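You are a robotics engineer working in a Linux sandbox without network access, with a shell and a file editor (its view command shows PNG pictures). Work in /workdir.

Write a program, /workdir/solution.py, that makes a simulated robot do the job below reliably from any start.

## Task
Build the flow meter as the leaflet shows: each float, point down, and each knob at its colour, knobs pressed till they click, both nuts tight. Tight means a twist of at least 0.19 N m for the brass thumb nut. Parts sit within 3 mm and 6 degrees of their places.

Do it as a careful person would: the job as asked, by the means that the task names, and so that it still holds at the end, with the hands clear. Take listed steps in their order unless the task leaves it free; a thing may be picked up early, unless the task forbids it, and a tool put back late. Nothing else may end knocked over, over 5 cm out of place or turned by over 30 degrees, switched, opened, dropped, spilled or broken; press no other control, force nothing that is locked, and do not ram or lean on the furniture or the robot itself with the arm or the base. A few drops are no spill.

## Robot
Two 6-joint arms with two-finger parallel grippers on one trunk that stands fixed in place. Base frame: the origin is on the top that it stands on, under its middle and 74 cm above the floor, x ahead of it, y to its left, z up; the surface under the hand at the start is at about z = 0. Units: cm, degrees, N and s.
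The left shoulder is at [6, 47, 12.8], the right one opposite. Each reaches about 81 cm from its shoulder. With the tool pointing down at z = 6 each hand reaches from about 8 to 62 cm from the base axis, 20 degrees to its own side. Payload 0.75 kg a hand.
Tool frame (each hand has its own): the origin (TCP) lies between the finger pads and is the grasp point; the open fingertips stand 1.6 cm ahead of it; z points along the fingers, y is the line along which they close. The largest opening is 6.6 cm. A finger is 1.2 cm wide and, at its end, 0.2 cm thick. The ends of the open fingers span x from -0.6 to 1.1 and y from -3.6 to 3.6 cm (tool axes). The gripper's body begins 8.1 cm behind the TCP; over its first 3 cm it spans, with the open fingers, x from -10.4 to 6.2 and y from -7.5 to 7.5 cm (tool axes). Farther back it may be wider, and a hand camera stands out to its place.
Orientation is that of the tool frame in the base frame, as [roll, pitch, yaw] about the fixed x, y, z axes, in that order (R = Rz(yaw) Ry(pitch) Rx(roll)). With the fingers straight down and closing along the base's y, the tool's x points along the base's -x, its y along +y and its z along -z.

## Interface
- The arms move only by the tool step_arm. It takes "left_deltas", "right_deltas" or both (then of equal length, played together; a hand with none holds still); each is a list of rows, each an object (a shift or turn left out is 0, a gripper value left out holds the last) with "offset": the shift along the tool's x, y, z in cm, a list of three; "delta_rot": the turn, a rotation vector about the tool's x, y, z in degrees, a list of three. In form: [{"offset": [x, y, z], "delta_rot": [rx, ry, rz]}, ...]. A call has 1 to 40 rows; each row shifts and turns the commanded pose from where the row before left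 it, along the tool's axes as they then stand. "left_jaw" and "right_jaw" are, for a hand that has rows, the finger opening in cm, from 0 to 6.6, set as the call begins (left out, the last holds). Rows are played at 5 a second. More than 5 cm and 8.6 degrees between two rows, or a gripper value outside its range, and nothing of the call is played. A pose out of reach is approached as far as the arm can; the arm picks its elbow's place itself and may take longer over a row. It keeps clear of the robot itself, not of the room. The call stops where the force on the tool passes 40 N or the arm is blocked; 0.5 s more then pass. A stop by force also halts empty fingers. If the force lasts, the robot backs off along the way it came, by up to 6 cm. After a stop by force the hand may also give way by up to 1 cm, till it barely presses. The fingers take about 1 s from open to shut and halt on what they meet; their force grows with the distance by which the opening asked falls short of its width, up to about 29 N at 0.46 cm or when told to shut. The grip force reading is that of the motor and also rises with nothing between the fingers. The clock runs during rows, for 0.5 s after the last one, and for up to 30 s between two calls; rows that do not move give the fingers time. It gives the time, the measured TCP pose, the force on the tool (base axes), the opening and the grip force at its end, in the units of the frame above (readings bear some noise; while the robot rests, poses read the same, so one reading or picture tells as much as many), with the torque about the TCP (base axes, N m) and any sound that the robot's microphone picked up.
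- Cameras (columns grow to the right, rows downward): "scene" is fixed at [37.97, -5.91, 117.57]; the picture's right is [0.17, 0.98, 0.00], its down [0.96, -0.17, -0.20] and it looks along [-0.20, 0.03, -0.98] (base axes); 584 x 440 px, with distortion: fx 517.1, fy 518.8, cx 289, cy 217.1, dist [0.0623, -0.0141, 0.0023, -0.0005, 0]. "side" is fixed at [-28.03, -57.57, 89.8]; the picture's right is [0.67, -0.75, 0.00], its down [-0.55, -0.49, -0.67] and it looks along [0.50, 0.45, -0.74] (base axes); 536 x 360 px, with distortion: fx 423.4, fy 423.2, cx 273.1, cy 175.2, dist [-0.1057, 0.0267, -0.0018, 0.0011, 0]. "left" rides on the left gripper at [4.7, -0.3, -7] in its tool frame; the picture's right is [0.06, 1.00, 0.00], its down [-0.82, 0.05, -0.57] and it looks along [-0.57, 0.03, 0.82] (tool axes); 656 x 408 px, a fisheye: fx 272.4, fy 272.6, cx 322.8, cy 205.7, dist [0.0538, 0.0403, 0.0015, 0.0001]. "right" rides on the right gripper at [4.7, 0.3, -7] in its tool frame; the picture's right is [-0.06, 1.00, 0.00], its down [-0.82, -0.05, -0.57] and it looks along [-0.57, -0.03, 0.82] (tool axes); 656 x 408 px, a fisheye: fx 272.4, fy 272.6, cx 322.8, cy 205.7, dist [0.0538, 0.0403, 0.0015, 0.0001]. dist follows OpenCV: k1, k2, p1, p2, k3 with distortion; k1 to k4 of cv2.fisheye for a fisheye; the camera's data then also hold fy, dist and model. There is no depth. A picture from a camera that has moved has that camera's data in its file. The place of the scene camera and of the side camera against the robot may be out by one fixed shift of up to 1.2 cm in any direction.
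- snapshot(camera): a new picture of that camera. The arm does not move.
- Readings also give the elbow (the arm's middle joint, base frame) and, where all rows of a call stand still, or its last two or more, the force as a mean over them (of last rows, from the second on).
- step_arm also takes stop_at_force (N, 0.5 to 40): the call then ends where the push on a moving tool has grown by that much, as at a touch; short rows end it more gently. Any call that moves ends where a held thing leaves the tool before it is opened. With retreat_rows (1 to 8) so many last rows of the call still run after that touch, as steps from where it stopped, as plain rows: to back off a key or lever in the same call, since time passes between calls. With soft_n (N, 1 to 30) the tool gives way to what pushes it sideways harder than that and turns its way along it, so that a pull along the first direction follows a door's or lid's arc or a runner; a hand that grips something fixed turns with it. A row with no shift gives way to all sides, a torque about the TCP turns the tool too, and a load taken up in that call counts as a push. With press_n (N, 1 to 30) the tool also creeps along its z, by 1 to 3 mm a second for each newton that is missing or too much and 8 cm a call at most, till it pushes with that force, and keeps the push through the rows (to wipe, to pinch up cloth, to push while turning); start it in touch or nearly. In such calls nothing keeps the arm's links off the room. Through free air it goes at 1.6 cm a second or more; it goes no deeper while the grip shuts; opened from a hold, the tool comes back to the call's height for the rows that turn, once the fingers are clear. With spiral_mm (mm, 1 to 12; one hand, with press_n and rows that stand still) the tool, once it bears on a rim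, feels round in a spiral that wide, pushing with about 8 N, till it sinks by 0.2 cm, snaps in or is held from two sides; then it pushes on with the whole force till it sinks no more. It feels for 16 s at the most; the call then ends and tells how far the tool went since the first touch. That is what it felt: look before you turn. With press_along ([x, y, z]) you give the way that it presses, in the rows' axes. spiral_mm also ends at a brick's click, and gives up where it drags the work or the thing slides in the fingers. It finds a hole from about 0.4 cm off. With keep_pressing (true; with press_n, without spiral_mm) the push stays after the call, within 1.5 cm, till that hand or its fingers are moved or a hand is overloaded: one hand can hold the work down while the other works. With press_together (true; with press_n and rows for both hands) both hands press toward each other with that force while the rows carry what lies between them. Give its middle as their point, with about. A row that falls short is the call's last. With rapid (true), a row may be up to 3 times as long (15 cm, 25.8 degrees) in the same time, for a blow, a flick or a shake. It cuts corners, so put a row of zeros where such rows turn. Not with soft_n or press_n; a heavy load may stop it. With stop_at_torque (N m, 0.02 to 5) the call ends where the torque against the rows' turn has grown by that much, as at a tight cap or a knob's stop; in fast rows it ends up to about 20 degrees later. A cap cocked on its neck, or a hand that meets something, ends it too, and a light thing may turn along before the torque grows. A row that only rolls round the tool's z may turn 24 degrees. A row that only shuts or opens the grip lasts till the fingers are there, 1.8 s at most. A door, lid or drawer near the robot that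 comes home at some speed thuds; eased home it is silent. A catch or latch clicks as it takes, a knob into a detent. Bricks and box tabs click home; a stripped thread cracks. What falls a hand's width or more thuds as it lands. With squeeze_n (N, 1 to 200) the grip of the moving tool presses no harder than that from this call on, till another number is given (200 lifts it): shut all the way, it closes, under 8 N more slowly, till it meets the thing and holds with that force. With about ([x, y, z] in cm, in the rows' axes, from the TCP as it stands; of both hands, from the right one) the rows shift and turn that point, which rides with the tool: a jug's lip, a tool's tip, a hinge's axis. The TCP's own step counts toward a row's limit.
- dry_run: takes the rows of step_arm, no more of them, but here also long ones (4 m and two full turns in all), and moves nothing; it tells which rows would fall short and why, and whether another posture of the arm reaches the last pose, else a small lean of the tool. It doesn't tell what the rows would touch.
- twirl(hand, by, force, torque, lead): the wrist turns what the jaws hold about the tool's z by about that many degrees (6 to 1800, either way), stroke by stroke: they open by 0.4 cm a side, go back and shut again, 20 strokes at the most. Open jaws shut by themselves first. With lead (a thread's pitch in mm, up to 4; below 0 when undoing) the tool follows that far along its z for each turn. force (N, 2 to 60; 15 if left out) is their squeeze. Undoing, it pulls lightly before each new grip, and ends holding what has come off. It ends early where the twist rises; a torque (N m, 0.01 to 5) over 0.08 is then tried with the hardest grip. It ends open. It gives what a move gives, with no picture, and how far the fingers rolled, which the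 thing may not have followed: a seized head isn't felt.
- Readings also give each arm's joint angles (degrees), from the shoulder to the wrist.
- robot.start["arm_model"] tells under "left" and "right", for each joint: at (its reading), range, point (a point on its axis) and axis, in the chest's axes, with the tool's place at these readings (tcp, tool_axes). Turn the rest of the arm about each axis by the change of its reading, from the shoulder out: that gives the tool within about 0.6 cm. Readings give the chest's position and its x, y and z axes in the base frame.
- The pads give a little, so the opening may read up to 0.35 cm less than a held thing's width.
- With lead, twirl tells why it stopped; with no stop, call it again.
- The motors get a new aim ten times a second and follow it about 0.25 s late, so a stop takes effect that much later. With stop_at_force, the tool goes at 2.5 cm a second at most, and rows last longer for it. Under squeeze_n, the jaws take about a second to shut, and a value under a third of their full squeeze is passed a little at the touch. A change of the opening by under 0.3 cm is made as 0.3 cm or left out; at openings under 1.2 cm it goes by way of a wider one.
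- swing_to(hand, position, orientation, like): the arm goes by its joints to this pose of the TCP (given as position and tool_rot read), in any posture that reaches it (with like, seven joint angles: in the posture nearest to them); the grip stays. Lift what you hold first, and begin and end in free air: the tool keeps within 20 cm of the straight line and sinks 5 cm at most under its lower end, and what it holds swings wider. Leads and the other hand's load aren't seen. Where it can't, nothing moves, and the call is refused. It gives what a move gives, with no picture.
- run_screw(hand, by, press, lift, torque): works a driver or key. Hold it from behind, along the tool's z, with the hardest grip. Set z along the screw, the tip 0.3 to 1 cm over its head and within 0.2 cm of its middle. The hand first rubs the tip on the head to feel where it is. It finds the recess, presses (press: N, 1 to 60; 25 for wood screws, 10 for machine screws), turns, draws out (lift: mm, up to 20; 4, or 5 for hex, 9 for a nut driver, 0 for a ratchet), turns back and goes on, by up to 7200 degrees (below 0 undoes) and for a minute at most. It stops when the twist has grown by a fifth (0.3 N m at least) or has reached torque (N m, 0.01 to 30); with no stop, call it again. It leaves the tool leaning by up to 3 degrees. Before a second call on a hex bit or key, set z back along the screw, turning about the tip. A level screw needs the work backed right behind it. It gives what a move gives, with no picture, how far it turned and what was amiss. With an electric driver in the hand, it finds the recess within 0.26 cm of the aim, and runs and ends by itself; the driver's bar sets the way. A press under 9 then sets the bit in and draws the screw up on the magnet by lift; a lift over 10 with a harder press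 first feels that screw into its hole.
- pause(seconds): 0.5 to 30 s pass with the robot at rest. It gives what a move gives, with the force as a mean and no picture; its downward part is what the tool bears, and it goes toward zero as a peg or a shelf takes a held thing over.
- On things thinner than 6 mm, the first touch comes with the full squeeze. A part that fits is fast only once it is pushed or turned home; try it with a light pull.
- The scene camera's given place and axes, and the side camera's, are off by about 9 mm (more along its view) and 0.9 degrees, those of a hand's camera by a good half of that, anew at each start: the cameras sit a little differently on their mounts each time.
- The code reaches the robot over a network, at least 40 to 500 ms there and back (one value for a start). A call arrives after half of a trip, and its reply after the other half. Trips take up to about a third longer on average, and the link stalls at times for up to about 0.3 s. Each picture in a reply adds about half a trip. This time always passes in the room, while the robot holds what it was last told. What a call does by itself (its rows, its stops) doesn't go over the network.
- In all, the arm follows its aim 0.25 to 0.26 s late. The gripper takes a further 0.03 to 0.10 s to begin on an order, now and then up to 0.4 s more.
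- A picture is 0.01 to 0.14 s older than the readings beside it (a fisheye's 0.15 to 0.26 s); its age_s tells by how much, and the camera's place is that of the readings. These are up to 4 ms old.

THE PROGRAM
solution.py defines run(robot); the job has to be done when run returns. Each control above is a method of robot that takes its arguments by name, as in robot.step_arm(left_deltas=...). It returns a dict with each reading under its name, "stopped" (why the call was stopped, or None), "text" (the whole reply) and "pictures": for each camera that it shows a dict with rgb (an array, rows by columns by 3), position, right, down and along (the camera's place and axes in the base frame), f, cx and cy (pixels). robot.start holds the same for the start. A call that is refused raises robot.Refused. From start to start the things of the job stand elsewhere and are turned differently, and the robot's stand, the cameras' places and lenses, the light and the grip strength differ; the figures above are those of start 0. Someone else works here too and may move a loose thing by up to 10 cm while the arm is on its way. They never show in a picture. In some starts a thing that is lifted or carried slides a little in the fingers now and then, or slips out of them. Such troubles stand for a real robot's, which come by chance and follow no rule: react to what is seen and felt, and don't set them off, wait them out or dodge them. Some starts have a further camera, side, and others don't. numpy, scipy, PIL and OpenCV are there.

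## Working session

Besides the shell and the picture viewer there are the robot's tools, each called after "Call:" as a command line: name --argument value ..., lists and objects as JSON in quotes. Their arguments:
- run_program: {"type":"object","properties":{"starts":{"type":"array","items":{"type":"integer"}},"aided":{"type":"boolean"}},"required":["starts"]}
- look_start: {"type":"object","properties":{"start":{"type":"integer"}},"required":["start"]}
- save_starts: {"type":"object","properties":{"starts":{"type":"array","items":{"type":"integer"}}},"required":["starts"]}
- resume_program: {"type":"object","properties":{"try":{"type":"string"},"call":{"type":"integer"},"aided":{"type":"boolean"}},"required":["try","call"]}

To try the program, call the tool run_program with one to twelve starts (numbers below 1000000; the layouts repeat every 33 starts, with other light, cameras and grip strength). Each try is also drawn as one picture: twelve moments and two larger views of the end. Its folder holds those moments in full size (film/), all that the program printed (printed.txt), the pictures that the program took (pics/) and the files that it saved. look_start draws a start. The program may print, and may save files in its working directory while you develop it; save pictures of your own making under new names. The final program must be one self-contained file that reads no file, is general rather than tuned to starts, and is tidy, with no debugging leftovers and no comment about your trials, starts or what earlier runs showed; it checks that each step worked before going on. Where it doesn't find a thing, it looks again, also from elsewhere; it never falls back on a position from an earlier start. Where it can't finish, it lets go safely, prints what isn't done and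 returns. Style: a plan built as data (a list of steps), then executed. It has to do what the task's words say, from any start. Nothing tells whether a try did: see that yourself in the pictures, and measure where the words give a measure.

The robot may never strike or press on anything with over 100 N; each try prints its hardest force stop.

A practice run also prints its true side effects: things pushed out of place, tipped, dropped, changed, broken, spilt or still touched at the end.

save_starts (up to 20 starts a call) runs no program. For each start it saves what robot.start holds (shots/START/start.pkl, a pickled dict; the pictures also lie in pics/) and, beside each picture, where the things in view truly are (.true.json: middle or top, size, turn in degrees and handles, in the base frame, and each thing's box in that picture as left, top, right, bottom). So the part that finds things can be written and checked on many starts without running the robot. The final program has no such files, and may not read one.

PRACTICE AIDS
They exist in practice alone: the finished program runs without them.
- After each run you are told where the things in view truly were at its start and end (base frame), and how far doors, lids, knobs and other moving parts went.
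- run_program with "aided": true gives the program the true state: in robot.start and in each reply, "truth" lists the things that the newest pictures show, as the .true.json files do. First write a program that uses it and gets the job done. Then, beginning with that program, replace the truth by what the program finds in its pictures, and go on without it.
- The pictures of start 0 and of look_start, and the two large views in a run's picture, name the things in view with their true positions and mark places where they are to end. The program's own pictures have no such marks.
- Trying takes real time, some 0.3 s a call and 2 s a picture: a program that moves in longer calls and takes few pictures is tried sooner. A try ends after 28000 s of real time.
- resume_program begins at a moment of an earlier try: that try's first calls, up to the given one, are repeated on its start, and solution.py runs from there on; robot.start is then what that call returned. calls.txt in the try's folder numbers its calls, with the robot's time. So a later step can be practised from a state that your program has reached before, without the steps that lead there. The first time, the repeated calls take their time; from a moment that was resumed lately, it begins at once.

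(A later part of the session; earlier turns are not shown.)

View /workdir/tmp/a.png

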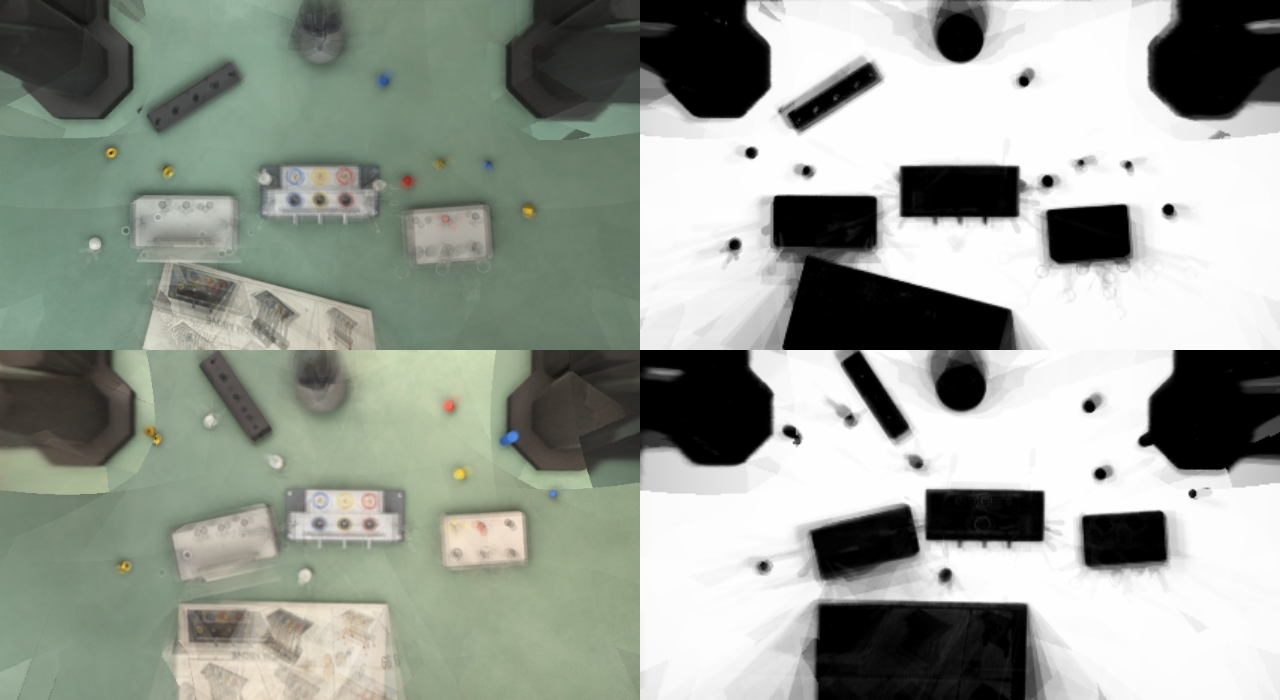

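```bash
cd /workdir; wc -l src/*.py tmp/*.py | tail -60
```

```text
   105 src/10_geometry.py
   163 src/20_arm.py
    75 src/25_view.py
   148 src/30_space.py
   134 src/35_shapes.py
    59 src/40_models.py
   120 src/45_fit.py
   134 src/50_search.py
    66 src/55_calibration.py
    68 src/60_bench.py
    31 src/65_survey.py
     9 tmp/b1.py
    52 tmp/b2.py
    47 tmp/b3.py
    15 tmp/b4.py
    27 tmp/c1.py
    12 tmp/c2.py
    38 tmp/c3.py
    26 tmp/c4.py
    10 tmp/cal0.py
    24 tmp/d1.py
    13 tmp/d2.py
    11 tmp/d3.py
    63 tmp/dv.py
    36 tmp/f1.py
    18 tmp/fake.py
    24 tmp/fg.py
    17 tmp/fg2.py
    26 tmp/g.py
    36 tmp/gather.py
    13 tmp/gather2.py
    32 tmp/k1.py
    17 tmp/k2.py
    15 tmp/k3.py
     9 tmp/k4.py
     6 tmp/m.py
    17 tmp/mont.py
    14 tmp/o1.py
    14 tmp/o2.py
    17 tmp/plot.py
    16 tmp/s1.py
    25 tmp/s2.py
    29 tmp/s3.py
    33 tmp/s4.py
    19 tmp/s5.py
    36 tmp/servo.py
     8 tmp/sv2.py
    17 tmp/sv3.py
    20 tmp/t.py
  1964 total
```

```bash
cd /workdir; cat src/00*.py src/10_geometry.py src/20_arm.py src/25_view.py
```

```text
"""Builds the flow meter of the leaflet with two arms and their hand cameras.

Lengths are in cm and angles in degrees. A pose is a 4 x 4 matrix in the base
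frame. Every part has its origin in the middle of its foot and its z up.
"""
import copy
import itertools
from dataclasses import dataclass, field
from functools import cached_property

import cv2
import numpy as np
from scipy import ndimage
from scipy.optimize import least_squares
from scipy.sparse.csgraph import dijkstra
from scipy.spatial.transform import Rotation


class Trouble(Exception):
    """A step did not go as it should; the message tells how."""


# ---------------------------------------------------------------- geometry

X, Y, Z = np.eye(3)
norm = np.linalg.norm


def unit(v):
    return v / (norm(v, axis=-1, keepdims=True) + 1e-12)


def turn(axis, degrees=1.0):
    """Rotation matrices about an axis, or of a rotation vector."""
    v = np.radians(np.asarray(degrees, float)[..., None] * axis)
    return Rotation.from_rotvec(v.reshape(-1, 3)).as_matrix().reshape(v.shape[:-1] + (3, 3))


def turn_of(R):
    """The rotation vectors of rotation matrices."""
    return np.degrees(Rotation.from_matrix(R.reshape(-1, 3, 3)).as_rotvec()).reshape(R.shape[:-1])


def pose(place=(0, 0, 0), R=np.eye(3)):
    place = np.asarray(place, float)
    M = np.zeros(np.broadcast_shapes(place.shape[:-1], R.shape[:-2]) + (4, 4))
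    M[..., :3, :3], M[..., :3, 3], M[..., 3, 3] = R, place, 1
    return M


def inverse(M):
    R = np.swapaxes(M[..., :3, :3], -1, -2)
    return pose(-(R @ M[..., :3, 3:])[..., 0], R)


def apply(M, points):
    """Points (n x 3, or one) carried by one pose or by a stack of poses."""
    points = np.asarray(points, float)
    if points.ndim == 1:
        return M[..., :3, :3] @ points + M[..., :3, 3]
    return points @ np.swapaxes(M[..., :3, :3], -1, -2) + M[..., None, :3, 3]


def twist(six):
    """The pose of a shift and a rotation vector."""
    six = np.asarray(six, float)
    return pose(six[..., :3], turn(six[..., 3:]))


def twist_of(M):
    return np.concatenate([M[..., :3, 3], turn_of(M[..., :3, :3])], -1)


def flat(x, y, z, yaw=0.0):
    """The pose of something that stands upright."""
    return pose((x, y, z), turn(Z, yaw))


def yaw_of(M):
    return np.degrees(np.arctan2(M[..., 1, 0], M[..., 0, 0]))


def tilt_of(M):
    return np.degrees(np.arccos(np.clip(M[..., 2, 2], -1, 1)))


def shifted(M, by):
    return pose(by) @ M


def between(A, B, parts):
    """Poses on the straight way from A to B, at these parts of it."""
    parts = np.asarray(parts, float)
    R = A[:3, :3] @ turn(turn_of(A[:3, :3].T @ B[:3, :3]), parts)
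    return pose(A[:3, 3] + parts[:, None] * (B[:3, 3] - A[:3, 3]), R)


def downward(yaw, lean=0.0):
    """Tool axes with the fingers down, leaning toward the yaw's direction by lean."""
    return turn(Z, yaw) @ turn(Y, 180 - np.asarray(lean, float))


def grid(*axes):
    """All combinations of the values, as one array for each axis."""
    return [a.ravel() for a in np.meshgrid(*axes, indexing="ij")]


# ---------------------------------------------------------------- the arms

UPPER_ARM, FOREARM, HAND = np.array([6.0, 0.0, 30.0]), 30.0, 20.0
JOINT_LOW = np.array([-165, -95, 22, -110, 14, -170.0])
JOINT_HIGH = np.array([165, 66, 165, 110, 122, 170.0])
SLACK = np.array([0.2, 0.5, 0.3, 0.12, 0.17, 0.22])  # how far friction holds each joint behind its aim
WIDE_OPEN = 6.6


class Arm:
    """One arm with its gripper and camera.

    The joints' readings are off by constant offsets, and the shoulder is not
    quite where it is said to be; the calibration finds both. joints and pose
    are the corrected ones, and so are all goals.
    """

    def __init__(self, robot, side):
        self.robot, self.side = robot, side
        start = robot.start
        self.shoulder = np.add(start["arm_model"][side]["point"][1], start["chest position"])
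        self.outward = np.sign(self.shoulder[1])
        self.offsets, self.misplaced, self.sag = np.zeros(6), pose(), np.zeros(6)
        self.read(start)
        self.given_mount = inverse(self.reading) @ camera_pose(start["pictures"][side])
        self.mount, self.seen_mount = self.given_mount, None
        self.command = self.reading
        self.jaw = self.opening
        self.load = None

    def links(self, q):
        """The elbow's and the wrist's places and the tool's pose at these joint angles."""
        q = np.moveaxis(np.asarray(q, float), -1, 0)
        upper = turn(Z, q[0]) @ turn(Y, q[1])
        fore = upper @ turn(Y, q[2] - 90)
        tool = fore @ turn(X, q[3]) @ turn(Y, q[4]) @ turn(X, q[5]) @ turn(Y, 90)
        elbow = self.shoulder + upper @ UPPER_ARM
        wrist = elbow + FOREARM * fore[..., 0]
        tool = pose(wrist + HAND * tool[..., 2], tool)
        return apply(self.misplaced, elbow), apply(self.misplaced, wrist), self.misplaced @ tool

    def tool_at(self, q):
        return self.links(q)[2]

    def joints_for(self, tool):
        """Joint angles, elbow up, for tool poses; NaN where the arm is too short."""
        tool = inverse(self.misplaced) @ tool
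        x, y, z = np.moveaxis(tool[..., :3, 3] - HAND * tool[..., :3, 2] - self.shoulder, -1, 0)
        far, upper = np.sqrt(x * x + y * y + z * z), norm(UPPER_ARM)
        short = far > upper + FOREARM - 0.05
        at_shoulder = np.arccos(np.clip((upper**2 + far**2 - FOREARM**2) / (2 * upper * far), -1, 1))
        at_elbow = np.arccos(np.clip((upper**2 + FOREARM**2 - far**2) / (2 * upper * FOREARM), -1, 1))
        crank = np.arctan2(UPPER_ARM[0], UPPER_ARM[2])
        a, b, c = np.degrees([np.arctan2(y, x), np.arctan2(np.hypot(x, y), z) - at_shoulder - crank,
                              np.pi - at_elbow + crank])
        M = np.swapaxes(turn(Z, a) @ turn(Y, b + c - 90), -1, -2) @ tool[..., :3, :3] @ turn(Y, -90)
        d, e, f = np.degrees([np.arctan2(M[..., 1, 0], -M[..., 2, 0]), np.arccos(np.clip(M[..., 0, 0], -1, 1)),
                              np.arctan2(M[..., 0, 1], M[..., 0, 2])])
        return np.where(short[..., None], np.nan, np.stack([a, b, c, d, e, f], -1))

    def leeway(self, q):
        """How far joint angles are from the nearest end of their range; below 0 out of reach."""
        return np.nan_to_num(np.minimum(q - JOINT_LOW, JOINT_HIGH - q).min(-1), nan=-99)

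    def read(self, reply):
        side = self.side
        R = Rotation.from_euler("xyz", reply[side + "_tool_rot"], degrees=True).as_matrix()
        self.reading = pose(reply[side + "_position"], R)
        self.opening = reply[side + "_grip_width"]
        self.reply = reply

    def corrected(self, reading):
        """The true joint angles at a pose as the robot reads it."""
        return self.joints_for(self.misplaced @ reading) + self.offsets

    def as_read(self, q):
        return inverse(self.misplaced) @ self.tool_at(np.asarray(q) - self.offsets)

    @property
    def joints(self):
        return self.corrected(self.reading)

    @property
    def pose(self):
        return self.tool_at(self.joints)

    def divide(self, path, step, angle, eased=False):
        """The path from its first set of joint angles on, in legs of at most this step and angle."""
        legs = []
        for a, b in zip(path, path[1:]):
            poses = self.tool_at(np.linspace(a, b, 7))
            moves = 6 * twist_of(inverse(poses[:-1]) @ poses[1:])
            count = max(norm(moves[:, :3], axis=1).max() / step, norm(moves[:, 3:], axis=1).max() / angle,
                        np.abs(b - a).max() / angle)
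            parts = np.linspace(0, 1, int(1.5 * count + 3 if eased else count + 2))[1:, None]
            legs += list(a + (b - a) * (parts**2 * (3 - 2 * parts) if eased else parts))
        return np.array(legs)

    def rows(self, poses):
        poses = np.concatenate([[self.command], poses])
        steps = np.round(twist_of(inverse(poses[:-1]) @ poses[1:]), 6)
        return {self.side + "_deltas": [{"offset": s[:3].tolist(), "delta_rot": s[3:].tolist()} for s in steps]}

    def can_reach(self, path):
        """Whether the robot itself finds that the arm can take these joint angles in turn."""
        return "fall short" not in self.robot.dry_run(**self.rows(self.as_read(path)))["text"]

    def play(self, aims, jaw=None, **options):
        """Sends a row or more for each set of joint angles."""
        goals = self.as_read(self.divide([self.corrected(self.command), *aims], 4.5, 8.0))
        if jaw is not None:
            self.jaw = options[self.side + "_jaw"] = float(np.clip(jaw, 0, WIDE_OPEN))
        for first in range(0, len(goals), 40):
            self.read(self.robot.step_arm(**self.rows(goals[first:first + 40]), **options))
            why = self.reply["stopped"] or ("out of reach" if "out of reach" in self.reply["text"] else None)
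            self.command = self.reading if why or "press_n" in options else goals[:first + 40][-1]
            if why:
                raise Trouble(f"the {self.side} arm stopped: {why}")

    def follow(self, path, jaw=None, eased=False, learn=0.7):
        """Moves through joint angles, aiming beyond them by what each joint sags and sticks."""
        path = self.divide([self.joints, *path], 3.5, 6.5, eased)
        heading = np.clip(np.diff(path, axis=0, prepend=[self.joints]) / 0.05, -1, 1)
        self.play(path + self.sag + SLACK * heading, jaw)
        self.sag = np.clip(self.sag + learn * np.abs(heading[-1]) * (path[-1] - self.joints), -2, 2)

    def slide(self, goal, step=0.8, **options):
        """Moves the tool on a straight line to a pose."""
        count = int(norm(goal[:3, 3] - self.pose[:3, 3]) / step) + 1
        path = self.joints_for(between(self.pose, goal, np.linspace(0, 1, count + 1)[1:]))
        if not np.isfinite(path).all():
            raise Trouble(f"the {self.side} arm is too short")
        self.follow(path, **options)

    def settle(self, goal, tolerance, point=(0, 0, 1), tries=8):
        """Brings a point of the tool level with and over its place at the goal.

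        Each try backs off a little and comes down again, so that friction
        holds every joint from the side from which it goes on.
        """
        q, lower = self.joints_for(np.array([goal, shifted(goal, -0.5 * Z)]))
        if not np.isfinite(q).all():
            raise Trouble(f"the {self.side} arm is too short")
        down = np.where(lower - q < -0.01, -1, 1)
        back = q - down * [0.3, 0.6, 0.7, 0.4, 0.5, 0.4]
        for count in range(tries):
            miss = apply(self.pose, point) - apply(goal, point)
            if norm(miss * [1, 1, 0.5]) < tolerance * (1 + 0.1 * count):
                return
            self.follow([back, q - 0.2 * down, q], learn=0.6)

    def grip(self, jaw, **options):
        self.play([self.joints + self.sag] * 5, jaw, **options)

    def rest(self, seconds=0.5):
        self.read(self.robot.pause(seconds=seconds))


def camera_pose(picture):
    axes = np.array([picture["right"], picture["down"], picture["along"]], float).T
    return pose(picture["position"], Rotation.from_matrix(axes).as_matrix())


# ---------------------------------------------------------------- pictures

class View:
    """One picture, with the arm that carried the camera, if any."""

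    def __init__(self, picture, arm=None):
        self.lens, self.arm = picture, arm
        self.rgb = picture["rgb"]
        self.given = camera_pose(picture)
        if arm:
            self.read_joints, self.opening = arm.joints - arm.offsets, arm.opening

    @cached_property
    def grain(self):
        """The covariance of the colours' slope from pixel to pixel where the picture is plain."""
        image = cv2.blur(cv2.GaussianBlur(self.rgb.astype(np.float32), (0, 0), 0.65), (1, 3))
        slopes = np.gradient(image, axis=1)[::3, ::3][self.rgb[::3, ::3, 1] > 60]
        size = norm(slopes, axis=1)
        return np.cov(slopes[size < 2.5 * np.median(size)].T)

    @property
    def tool(self):
        return self.arm.tool_at(self.read_joints + self.arm.offsets)

    @property
    def camera(self):
        return self.tool @ self.arm.mount if self.arm else self.given

    def pixels(self, points):
        """Where points, given in the camera's frame, lie in the picture."""
        x, y, z = np.moveaxis(points, -1, 0)
        k = [float(value) for value in self.lens["dist"]]
        if self.lens["model"] == "fisheye":
            r = np.hypot(x, y) + 1e-9
            t = np.minimum(np.arctan2(r, z), 1.7)
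            scale = t * (1 + t * t * (k[0] + t * t * (k[1] + t * t * (k[2] + t * t * k[3])))) / r
            a, b = x * scale, y * scale
        else:
            x, y = np.clip(x / np.maximum(z, 1e-3), -1.2, 1.2), np.clip(y / np.maximum(z, 1e-3), -1.2, 1.2)
            r2 = x * x + y * y
            scale = np.polyval([k[4], k[1], k[0], 1], r2)
            a = x * scale + 2 * k[2] * x * y + k[3] * (r2 + 2 * x * x)
            b = y * scale + 2 * k[3] * x * y + k[2] * (r2 + 2 * y * y)
        return np.stack([self.lens["f"] * a + self.lens["cx"], self.lens["fy"] * b + self.lens["cy"]], -1)

    def project(self, points):
        return self.pixels(apply(inverse(self.camera), points))

    def within(self, uv, border=4):
        """Whether pixels lie in the picture and, for a fisheye, in its lit circle."""
        height, width = self.rgb.shape[:2]
        u, v = np.moveaxis(uv, -1, 0)
        inside = (u > border) & (u < width - 1 - border) & (v > border) & (v < height - 1 - border)
        if self.lens["model"] == "fisheye":
            inside &= np.hypot(u - self.lens["cx"], v - self.lens["cy"]) < 1.12 * self.lens["f"]
        return inside

    def behind_fingers(self, points, margin):
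        """Whether the arm's own fingers hide points given in the camera's frame."""
        far = norm(points, axis=-1, keepdims=True)
        steps = np.minimum(np.arange(2.0, 13.0, 0.2), far - 0.15)
        x, y, z = np.moveaxis(apply(self.arm.mount, (points / far)[..., None, :] * steps[..., None]), -1, 0)
        low, high, inner, outer = finger_section(z)
        y = np.abs(y) - self.opening / 2
        return ((z < FINGERTIP + margin) & (x > low - margin) & (x < high + margin)
                & (y > inner - margin) & (y < outer + margin)).any(-1)


def sample(image, uv, how=cv2.INTER_LINEAR):
    """The image's values at pixels of any shape."""
    rows = uv.astype(np.float32).reshape(-1, uv.shape[-2], 2)
    values = cv2.remap(image, rows, None, how, borderMode=cv2.BORDER_REPLICATE)
    return values.reshape(uv.shape[:-1] + image.shape[2:])cat: 'src/00*.py': No such file or directory
```

```bash
cd /workdir; cat src/30_space.py src/35_shapes.py src/40_models.py
```

```text
# ---------------------------------------------------------------- free space

def block(x0, x1, y0, y1, z0, z1, corner=0.0):
    """A solid as its middle, its half sizes and the radius of its upright corners."""
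    return [(x0 + x1) / 2, (y0 + y1) / 2, (z0 + z1) / 2, (x1 - x0) / 2, (y1 - y0) / 2, (z1 - z0) / 2, corner]


def post(x, y, radius, z0, z1):
    return block(x - radius, x + radius, y - radius, y + radius, z0, z1, radius)


class Solids:
    """Solids at their poses, given as pairs of a pose and a list of solids."""

    def __init__(self, groups):
        listed = [(where, solid) for where, solids in groups for solid in solids]
        sizes = np.array([solid for _, solid in listed], np.float32).reshape(-1, 7)
        frames = np.array([where for where, _ in listed]).reshape(-1, 4, 4) @ pose(sizes[:, :3])
        self.into, self.half, self.corner = inverse(frames).astype(np.float32), sizes[:, 3:6], sizes[:, 6]
        extent = (np.abs(frames[:, :3, :3]) @ self.half[..., None])[..., 0]
        self.low, self.high = frames[:, :3, 3] - extent, frames[:, :3, 3] + extent

    def distance(self, points, limit):
        """From each point to the nearest solid: below 0 inside one, and the limit at most."""
        P = np.ascontiguousarray(points.reshape(-1, 3).T, np.float32)
        nearest = np.full(P.shape[1], limit, np.float32)
        near = ((self.low - limit < P.max(1)) & (self.high + limit > P.min(1))).all(1)
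        for k in np.flatnonzero(near):
            x, y, z = np.abs(self.into[k, :3, :3] @ P + self.into[k, :3, 3:]) - self.half[k, :, None]
            side = outside(x + self.corner[k], y + self.corner[k]) - self.corner[k]
            np.minimum(nearest, outside(side, z), out=nearest)
        return nearest.reshape(points.shape[:-1])


def outside(a, b):
    return np.sqrt(np.maximum(a, 0)**2 + np.maximum(b, 0)**2) + np.minimum(np.maximum(a, b), 0)


FINGERTIP = 1.6


def finger_section(z):
    """A finger at this z of the tool: its ends in x, and how far its two faces lie outside the opening."""
    back = FINGERTIP - z
    return (np.maximum(-0.12 - 0.365 * back, -2.7), np.minimum(0.86 + 0.21 * back, 2.4),
            0.1 * back, np.minimum(0.23 + 0.41 * back, 2.9))


def finger_balls():
    balls = []
    for z in (1.47, 1.2, 0.85, 0.4, -0.15, -0.8, -1.6, -2.6, -3.8, -5.2, -6.8):
        low, high, inner, outer = finger_section(z)
        low, radius = min(low, -0.6), (outer - inner) / 2
        count = int(np.clip(np.ceil((high - low) / radius / 2), 2, 5))
        balls += [(x, inner + radius, z, radius) for x in np.linspace(low + radius, high - radius, count)]
    return np.array(balls)


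FINGER_BALLS = finger_balls()
BODY_BALLS = np.array(
    [(x, y, -9.9, 2.0) for x in (-2.3, 0.8) for y in (-6, -3, 0, 3, 6)]
    + [(4.7, y, -8.4, 2.0) for y in (-0.8, 0.8)]
    + [(x, y, z, 2.4) for x, z in ((-5.5, -12.5), (-8.8, -11.3), (-9.0, -14)) for y in (-1.2, 1.2)]
    + [(0, 0, z, 3.8) for z in (-13.5, -17, -20.5)])

COARSE_HAND = np.array([(0, 0, -2, 4.5), (0, -4, -9, 4.5), (0, 4, -9, 4.5), (-7, 0, -12, 4.5), (0, 0, -17, 4.5)])


def hand_balls(opening):
    """Balls (x, y, z, radius) in the tool's frame that fill the gripper."""
    finger = FINGER_BALLS + [0, opening / 2, 0, 0]
    return np.vstack([finger, finger * [1, -1, 1, 1], BODY_BALLS])


def filling(shape, where):
    """Balls that fill a thing at this pose."""
    balls = []
    for solid in np.array(shape.solids):
        radius = max(solid[3:6].min(), min(solid[3:5].min(), 1.2), 0.5)
        spans = np.maximum(solid[3:6] - 0.7 * radius, 0) * (solid[3:6] > 1.01 * radius)
        steps = grid(*(np.linspace(-span, span, int(np.ceil(1.1 * span / max(radius, 0.9))) + 1) for span in spans))
        balls += [(*apply(where, solid[:3] + step), radius) for step in zip(*steps)]
    return np.array(balls)


def arm_balls(arm, q, balls):
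    """The middles and radii of the tool's balls, and of some along the arm, at these joint angles."""
    elbow, wrist, tool = arm.links(q)
    along = np.array([0.0, 0.2, 0.4, 0.6, 0.8])[:, None]
    forearm = elbow[..., None, :] + along * (wrist - elbow)[..., None, :]
    middles = np.concatenate([apply(tool, balls[:, :3]), forearm], -2)
    return middles, np.append(balls[:, 3], [5.0, 4.5, 4.0, 3.5, 3.5])


class Space:
    """The room that one arm has among solids, with these balls riding on its tool."""

    WEIGHTS = np.array([1.0, 1.0, 0.7, 0.4, 0.45, 0.25])

    def __init__(self, arm, solids, balls):
        self.arm, self.solids, self.balls = arm, solids, balls

    def clearance(self, q):
        """The smallest gap at each set of joint angles, up to 3 cm; far below 0 out of reach."""
        q = np.asarray(q)
        gaps = np.full(q.shape[:-1], -9.0)
        valid = np.isfinite(q).all(-1)
        if valid.any():
            middles, radii = arm_balls(self.arm, q[valid], self.balls)
            gaps[valid] = np.minimum((self.solids.distance(middles, 8.0) - radii).min(-1), 3.0)
        return gaps

    def passable(self, a, b, margin):
        count = int(norm((b - a) * self.WEIGHTS) / 1.2) + 2
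        return self.clearance(np.linspace(a, b, count)).min() >= margin

    def route(self, start, goal, margin=1.8):
        """Joint angles that lead from start to goal with this gap, where the ends leave as much."""
        margin = min(margin, self.clearance([start, goal]).min() - 0.25)
        if self.passable(start, goal, margin):
            return [goal]
        chance = np.random.default_rng(0)
        level = self.arm.tool_at(np.linspace(start, goal, 5))
        raised = self.arm.joints_for(np.vstack([shifted(level, rise * Z) for rise in (2, 4, 7, 10, 14)]))
        for spread, count in ((0, 0), (8, 300), (16, 300), (30, 500)):
            along = np.clip(chance.uniform(-0.2, 1.2, (count, 1)), 0, 1)
            nodes = np.vstack([raised, start + along * (goal - start) + chance.normal(0, spread, (count, 6))])
            nodes = nodes[self.arm.leeway(nodes) > 0]
            nodes = np.vstack([start, goal, nodes[self.clearance(nodes) > margin + 0.4][:110]])
            lengths = norm((nodes[:, None] - nodes) * self.WEIGHTS, axis=-1) + 3
            free = set()
            for _ in range(250):
                came_from = dijkstra(lengths, indices=1, return_predecessors=True)[1]
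                if came_from[0] < 0:
                    break
                way = [0]
                while way[-1] != 1:
                    way.append(came_from[way[-1]])
                for a, b in zip(way, way[1:]):
                    if (a, b) not in free and not self.passable(nodes[a], nodes[b], margin):
                        lengths[a, b] = lengths[b, a] = 0
                        break
                    free.add((a, b))
                else:
                    return list(nodes[way[1:]])
        raise Trouble(f"the {self.arm.side} arm finds no free way")


# ---------------------------------------------------------------- the things

# Weights of red, green and blue whose sum is higher inside an edge than outside; ANY takes any contrast.
ANY = np.zeros(3)
BRIGHT = np.array([0.3, 0.4, 0.3])
GREY = np.array([0.8, -1.4, 0.6])
PAINTS = {"red": np.array([1, -0.7, -0.3]), "yellow": np.array([0.5, 0.5, -1]), "blue": np.array([-0.8, -0.2, 1])}


def ring(x, y, z, radius, paint, count=20):
    """Samples of an edge, in rows of point, tangent, outward direction and paint."""
    out = turn(Z, (np.arange(count) + 0.5) * 360 / count) @ X
    return np.hstack([(x, y, z) + radius * out, np.cross(Z, out), out, np.tile(paint, (count, 1))])


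def line(a, b, outward, paint, count):
    along = np.subtract(b, a)
    points = a + along * (np.arange(count)[:, None] + 0.5) / count
    return np.hstack([points, np.tile([*unit(along), *outward, *paint], (count, 1))])


def rectangle(x0, x1, y0, y1, z, paint, corner=0.3, spacing=0.7):
    across, along = int((x1 - x0) / spacing) + 1, int((y1 - y0) / spacing) + 1
    return np.vstack(
        [line((x, y0 + corner, z), (x, y1 - corner, z), s * X, paint, along) for x, s in ((x0, -1), (x1, 1))]
        + [line((x0 + corner, y, z), (x1 - corner, y, z), s * Y, paint, across) for y, s in ((y0, -1), (y1, 1))])


@dataclass(eq=False)
class Shape:
    """What a thing fills, and the edges that show it.

    A part also has a paint that sets its outline off, a tint by which it is
    searched for, and holds: the points at which the pads may take it. A
    turned part has a profile of (z, radius) points; the others are blocks.
    """
    name: str
    solids: list
    edges: np.ndarray = field(default_factory=lambda: np.zeros((0, 12)))
    paint: np.ndarray = None
    tint: str = None
    holds: tuple = ()
    profile: np.ndarray = None

    @property
    def height(self):
        return max(solid[2] + solid[5] for solid in self.solids)

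    @property
    def width(self):
        return 2 * max(solid[3] for solid in self.solids)

    @property
    def is_round(self):
        return self.profile is not None

    def outline(self, eye):
        """The edge samples that face an eye at this point of the thing's frame."""
        edges = self.edges[~hidden(Solids([(pose(), self.solids)]), self.edges[:, :3], eye, -0.04)]
        if self.paint is None:
            return edges
        if not self.is_round:
            return np.vstack([edges, self.block_silhouette(eye)])
        rim = self.silhouette(eye)
        beside = rim[:, :3] + 0.08 * rim[:, 6:9]
        ray = beside[:, None] + unit(beside - eye)[:, None] * np.arange(-5, 5, 0.1)[:, None]
        radius = np.interp(ray[..., 2], *self.profile.T, left=-1, right=-1)
        return np.vstack([edges, rim[~(norm(ray[..., :2], axis=-1) < radius).any(1)]])

    def block_silhouette(self, eye):
        middle, half, axes = np.array(self.solids[0][:3]), np.array(self.solids[0][3:6]), np.eye(3)
        rows = []
        for a, b in itertools.combinations(range(3), 2):
            along = max(half[3 - a - b] - 0.4, 0.05) * axes[3 - a - b]
            for s, t in itertools.product((1, -1), repeat=2):
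                if (s * (eye - middle)[a] > half[a]) != (t * (eye - middle)[b] > half[b]):
                    out = s * axes[a] + t * axes[b]
                    corner = middle + half * out
                    rows.append(line(corner - along, corner + along, out, self.paint, int(4 * along.max()) + 1))
        return np.vstack(rows)

    def silhouette(self, eye):
        z, r = np.vstack([(self.profile[0, 0], 0), self.profile, (self.profile[-1, 0], 0)]).T
        normals = unit(np.stack([np.diff(z), -np.diff(r)], -1))
        bearing, far = np.degrees(np.arctan2(eye[1], eye[0])), np.hypot(*eye[:2]) + 1e-6
        rows = []
        for k, (radial, axial) in enumerate(normals):
            cosine = (r[k] - axial * (eye[2] - z[k]) / max(radial, 1e-9)) / far
            if radial > 0.1 and abs(cosine) < 1:
                for side in (1, -1):
                    out = turn(Z, bearing + side * np.degrees(np.arccos(cosine))) @ X
                    rows.append(line(r[k] * out + z[k] * Z, r[k + 1] * out + z[k + 1] * Z, radial * out + axial * Z,
                                     self.paint, int(3.5 * (z[k + 1] - z[k]) ** 0.8) + 1))
            if k:
                corner = ring(0, 0, z[k], r[k], self.paint, int(10 + 22 * r[k]))
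                faces = [n[0] * corner[:, 6:9] + n[1] * Z for n in normals[k - 1:k + 1]]
                facing = [(face * (eye - corner[:, :3])).sum(1) for face in faces]
                corner[:, 6:9] = unit(faces[0] * np.abs(facing[1])[:, None] + faces[1] * np.abs(facing[0])[:, None])
                rows.append(corner[facing[0] * facing[1] < 0])
        return np.vstack(rows)


def hidden(solids, points, eye, margin):
    """Whether solids, grown by the margin, stand between the points and the eye."""
    if not len(points):
        return np.zeros(0, bool)
    steps = np.append(np.arange(0.3 + 3 * max(margin, 0), 6, 0.25), np.arange(6, 22, 0.45))
    ray = eye - points
    steps = np.minimum(steps, norm(ray, axis=1, keepdims=True))
    return (solids.distance(points[:, None] + unit(ray)[:, None] * steps[..., None], 1.0) < margin).any(1)


def turned(name, profile, paint, tint, hold, edges=()):
    walls = zip(profile, profile[1:])
    solids = [post(0, 0, max(r0, r1), z0, z1) for (z0, r0), (z1, r1) in walls if z1 > z0]
    edges = np.vstack([np.zeros((0, 12)), *edges])
    return Shape(name, solids, edges, paint, tint, ((0, 0, hold),), np.array(profile, float))


@dataclass(eq=False)
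class Thing:
    shape: Shape
    pose: np.ndarray
    state: str = "fixed"  # or, of a part: racked, loose, held, placed

    @property
    def middle(self):
        return apply(self.pose, self.shape.height / 2 * Z)


def solids_of(things):
    return Solids([(thing.pose, thing.shape.solids) for thing in things])


COLOUR_Y = {"red": 4.6, "yellow": 0.0, "blue": -4.6}
DECK, KNOB_DECK, KNOB_X, SLOT_X, ROD_Y, ROD_TOP = 3.6, 2.615, -4.2, 1.73, 8.6, 15.15
WHITE = GREY + BRIGHT

METER = Shape(
    "meter",
    [block(-6.7, 3.4, -11.85, 11.85, 0, 0.6), block(-2, 2.8, -9.8, 9.8, 0, DECK), block(-6.2, -2, -7.2, 7.2, 0, KNOB_DECK)]
    + [post(KNOB_X, y, 0.3, KNOB_DECK, DECK + 0.5) for y in COLOUR_Y.values()]
    + [block(2.8, 5.0, y - 0.4, y + 0.4, 1.3, 2.5) for y in COLOUR_Y.values()]
    + [post(0, y, 0.3, DECK, ROD_TOP) for y in (ROD_Y, -ROD_Y)],
    np.vstack(
        [ring(KNOB_X, y, KNOB_DECK, radius, side * PAINTS[colour])
         for colour, y in COLOUR_Y.items() for radius, side in ((1.482, 1), (1.093, -1))]
        + [ring(0, y, DECK, 1.421, PAINTS[colour]) for colour, y in COLOUR_Y.items()]
        + [rectangle(-2, 2.805, -9.778, 9.778, DECK, BRIGHT),
           line((-6.183, -6.8, KNOB_DECK), (-6.183, 6.8, KNOB_DECK), -X, BRIGHT, 20)]
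        + [line((-5.9, s * 7.16, KNOB_DECK), (-2.6, s * 7.16, KNOB_DECK), s * Y, BRIGHT, 6) for s in (1, -1)]))

FINGERS = Shape("open fingers", [], np.vstack([
    line(np.multiply(a, mirror), np.multiply(b, mirror), np.multiply(outward, mirror), -BRIGHT, count)
    for mirror in ((1, 1, 1), (1, -1, 1)) for a, b, outward, count in (
        ((0.70, 3.293, 1.5), (0.01, 3.290, 1.5), (0, -1, 0.3), 8),
        ((0.926, 3.658, 1.2), (1.544, 4.906, -1.8), (1, 0.3, 0.3), 18),
        ((-0.218, 3.321, 1.2), (-1.933, 3.800, -3.5), (-0.3, -1, 0), 18))]))

LEAFLET = Shape("leaflet", [block(0.55 * z - 0.2, 18, -21.4, 21.4, z, z + 3) for z in range(0, 27, 3)])

TUBE_RACK = Shape("tube rack", [block(-7.8, 2.2, -8.2, 8.2, 0, 2.4, 0.6)], np.vstack(
    [rectangle(-7.81, 2.21, -8.21, 8.21, 2.4, WHITE, 0.8)]
    + [ring(-5.8, y, 2.4, 0.685, -BRIGHT, 14) for y in (5.5, 0, -5.5)]))
SLEEVE_RACK = Shape("sleeve rack", [block(-5, 5, -10.4, 10.4, 0, 2.2, 0.6)], np.vstack(
    [rectangle(-5.01, 5.01, -10.42, 10.42, 2.2, WHITE, 0.8)]
    + [ring(-3.22, y, 2.2, 0.7, -BRIGHT, 14) for y in (4.4, 0, -4.4)]))

KNOBS = {colour: turned(colour + " knob", [(0, 1), (1.66, 1), (1.8, 0.86)], paint, colour, 1.1)
         for colour, paint in PAINTS.items()}
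FLOATS = {colour: turned(colour + " float", [(0, 0.24), (0.55, 0.65), (2.2, 0.65)], paint, colour, 1.85)
          for colour, paint in PAINTS.items()}
STOPPER = turned("stopper", [(0, 0.67), (0.85, 0.67), (0.85, 1.15), (1.72, 1.15), (1.72, 0.41), (3.7, 0.42), (4.6, 0.33)],
                 WHITE, "light", 1.4)
NUT = turned("nut", [(0, 0.57), (0.45, 0.57), (0.45, 0.97), (1.4, 0.97)], PAINTS["yellow"], "yellow", 1.0,
             [ring(0, 0, 1.4, 0.32, -BRIGHT, 14)])
SLEEVE = turned("sleeve", [(0, 0.65), (8.5, 0.65)], ANY, "light", 7.2, [ring(0, 0, 8.5, 0.31, -BRIGHT, 12)])
TUBE = turned("tube", [(0, 1), (9, 1)], ANY, "light", 7.6)
PLATE = Shape("backing plate", [block(-0.2, 0.2, -7, 7, 0, 9.4)], paint=ANY, tint="light",
              holds=((0, 2.3, 8.5), (0, -2.3, 8.5)))
BAR = Shape("head bar", [block(-2.2, 2.2, -9.8, 9.8, 0, 1.6)],
            np.vstack([ring(0, y, 1.6, 0.54, -BRIGHT, 12) for y in COLOUR_Y.values()]
                      + [ring(0, y, 1.6, 0.37, -BRIGHT, 10) for y in (ROD_Y, -ROD_Y)]),
            -BRIGHT, "dark", ((0, 0, 1.0),))

# What the racks always hold, and the holes in which a small part may stand.
RACKED = {TUBE_RACK: [(TUBE, flat(0, y, 0.6)) for y in (5.5, 0, -5.5)],
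          SLEEVE_RACK: [(SLEEVE, flat(0, y, 0.65)) for y in (8.8, -8.8)] + [(PLATE, flat(3.8, 0, 0.6))]}
HOLES = {TUBE_RACK: [(shape, flat(-5.8, y, 1.5)) for y in (5.5, 0, -5.5) for shape in FLOATS.values()],
         SLEEVE_RACK: [(STOPPER, flat(-3.2, y, 1.35)) for y in (4.4, 0, -4.4)]}
LOOSE = [*KNOBS.values(), *FLOATS.values(), STOPPER, STOPPER, STOPPER, NUT, NUT]
```

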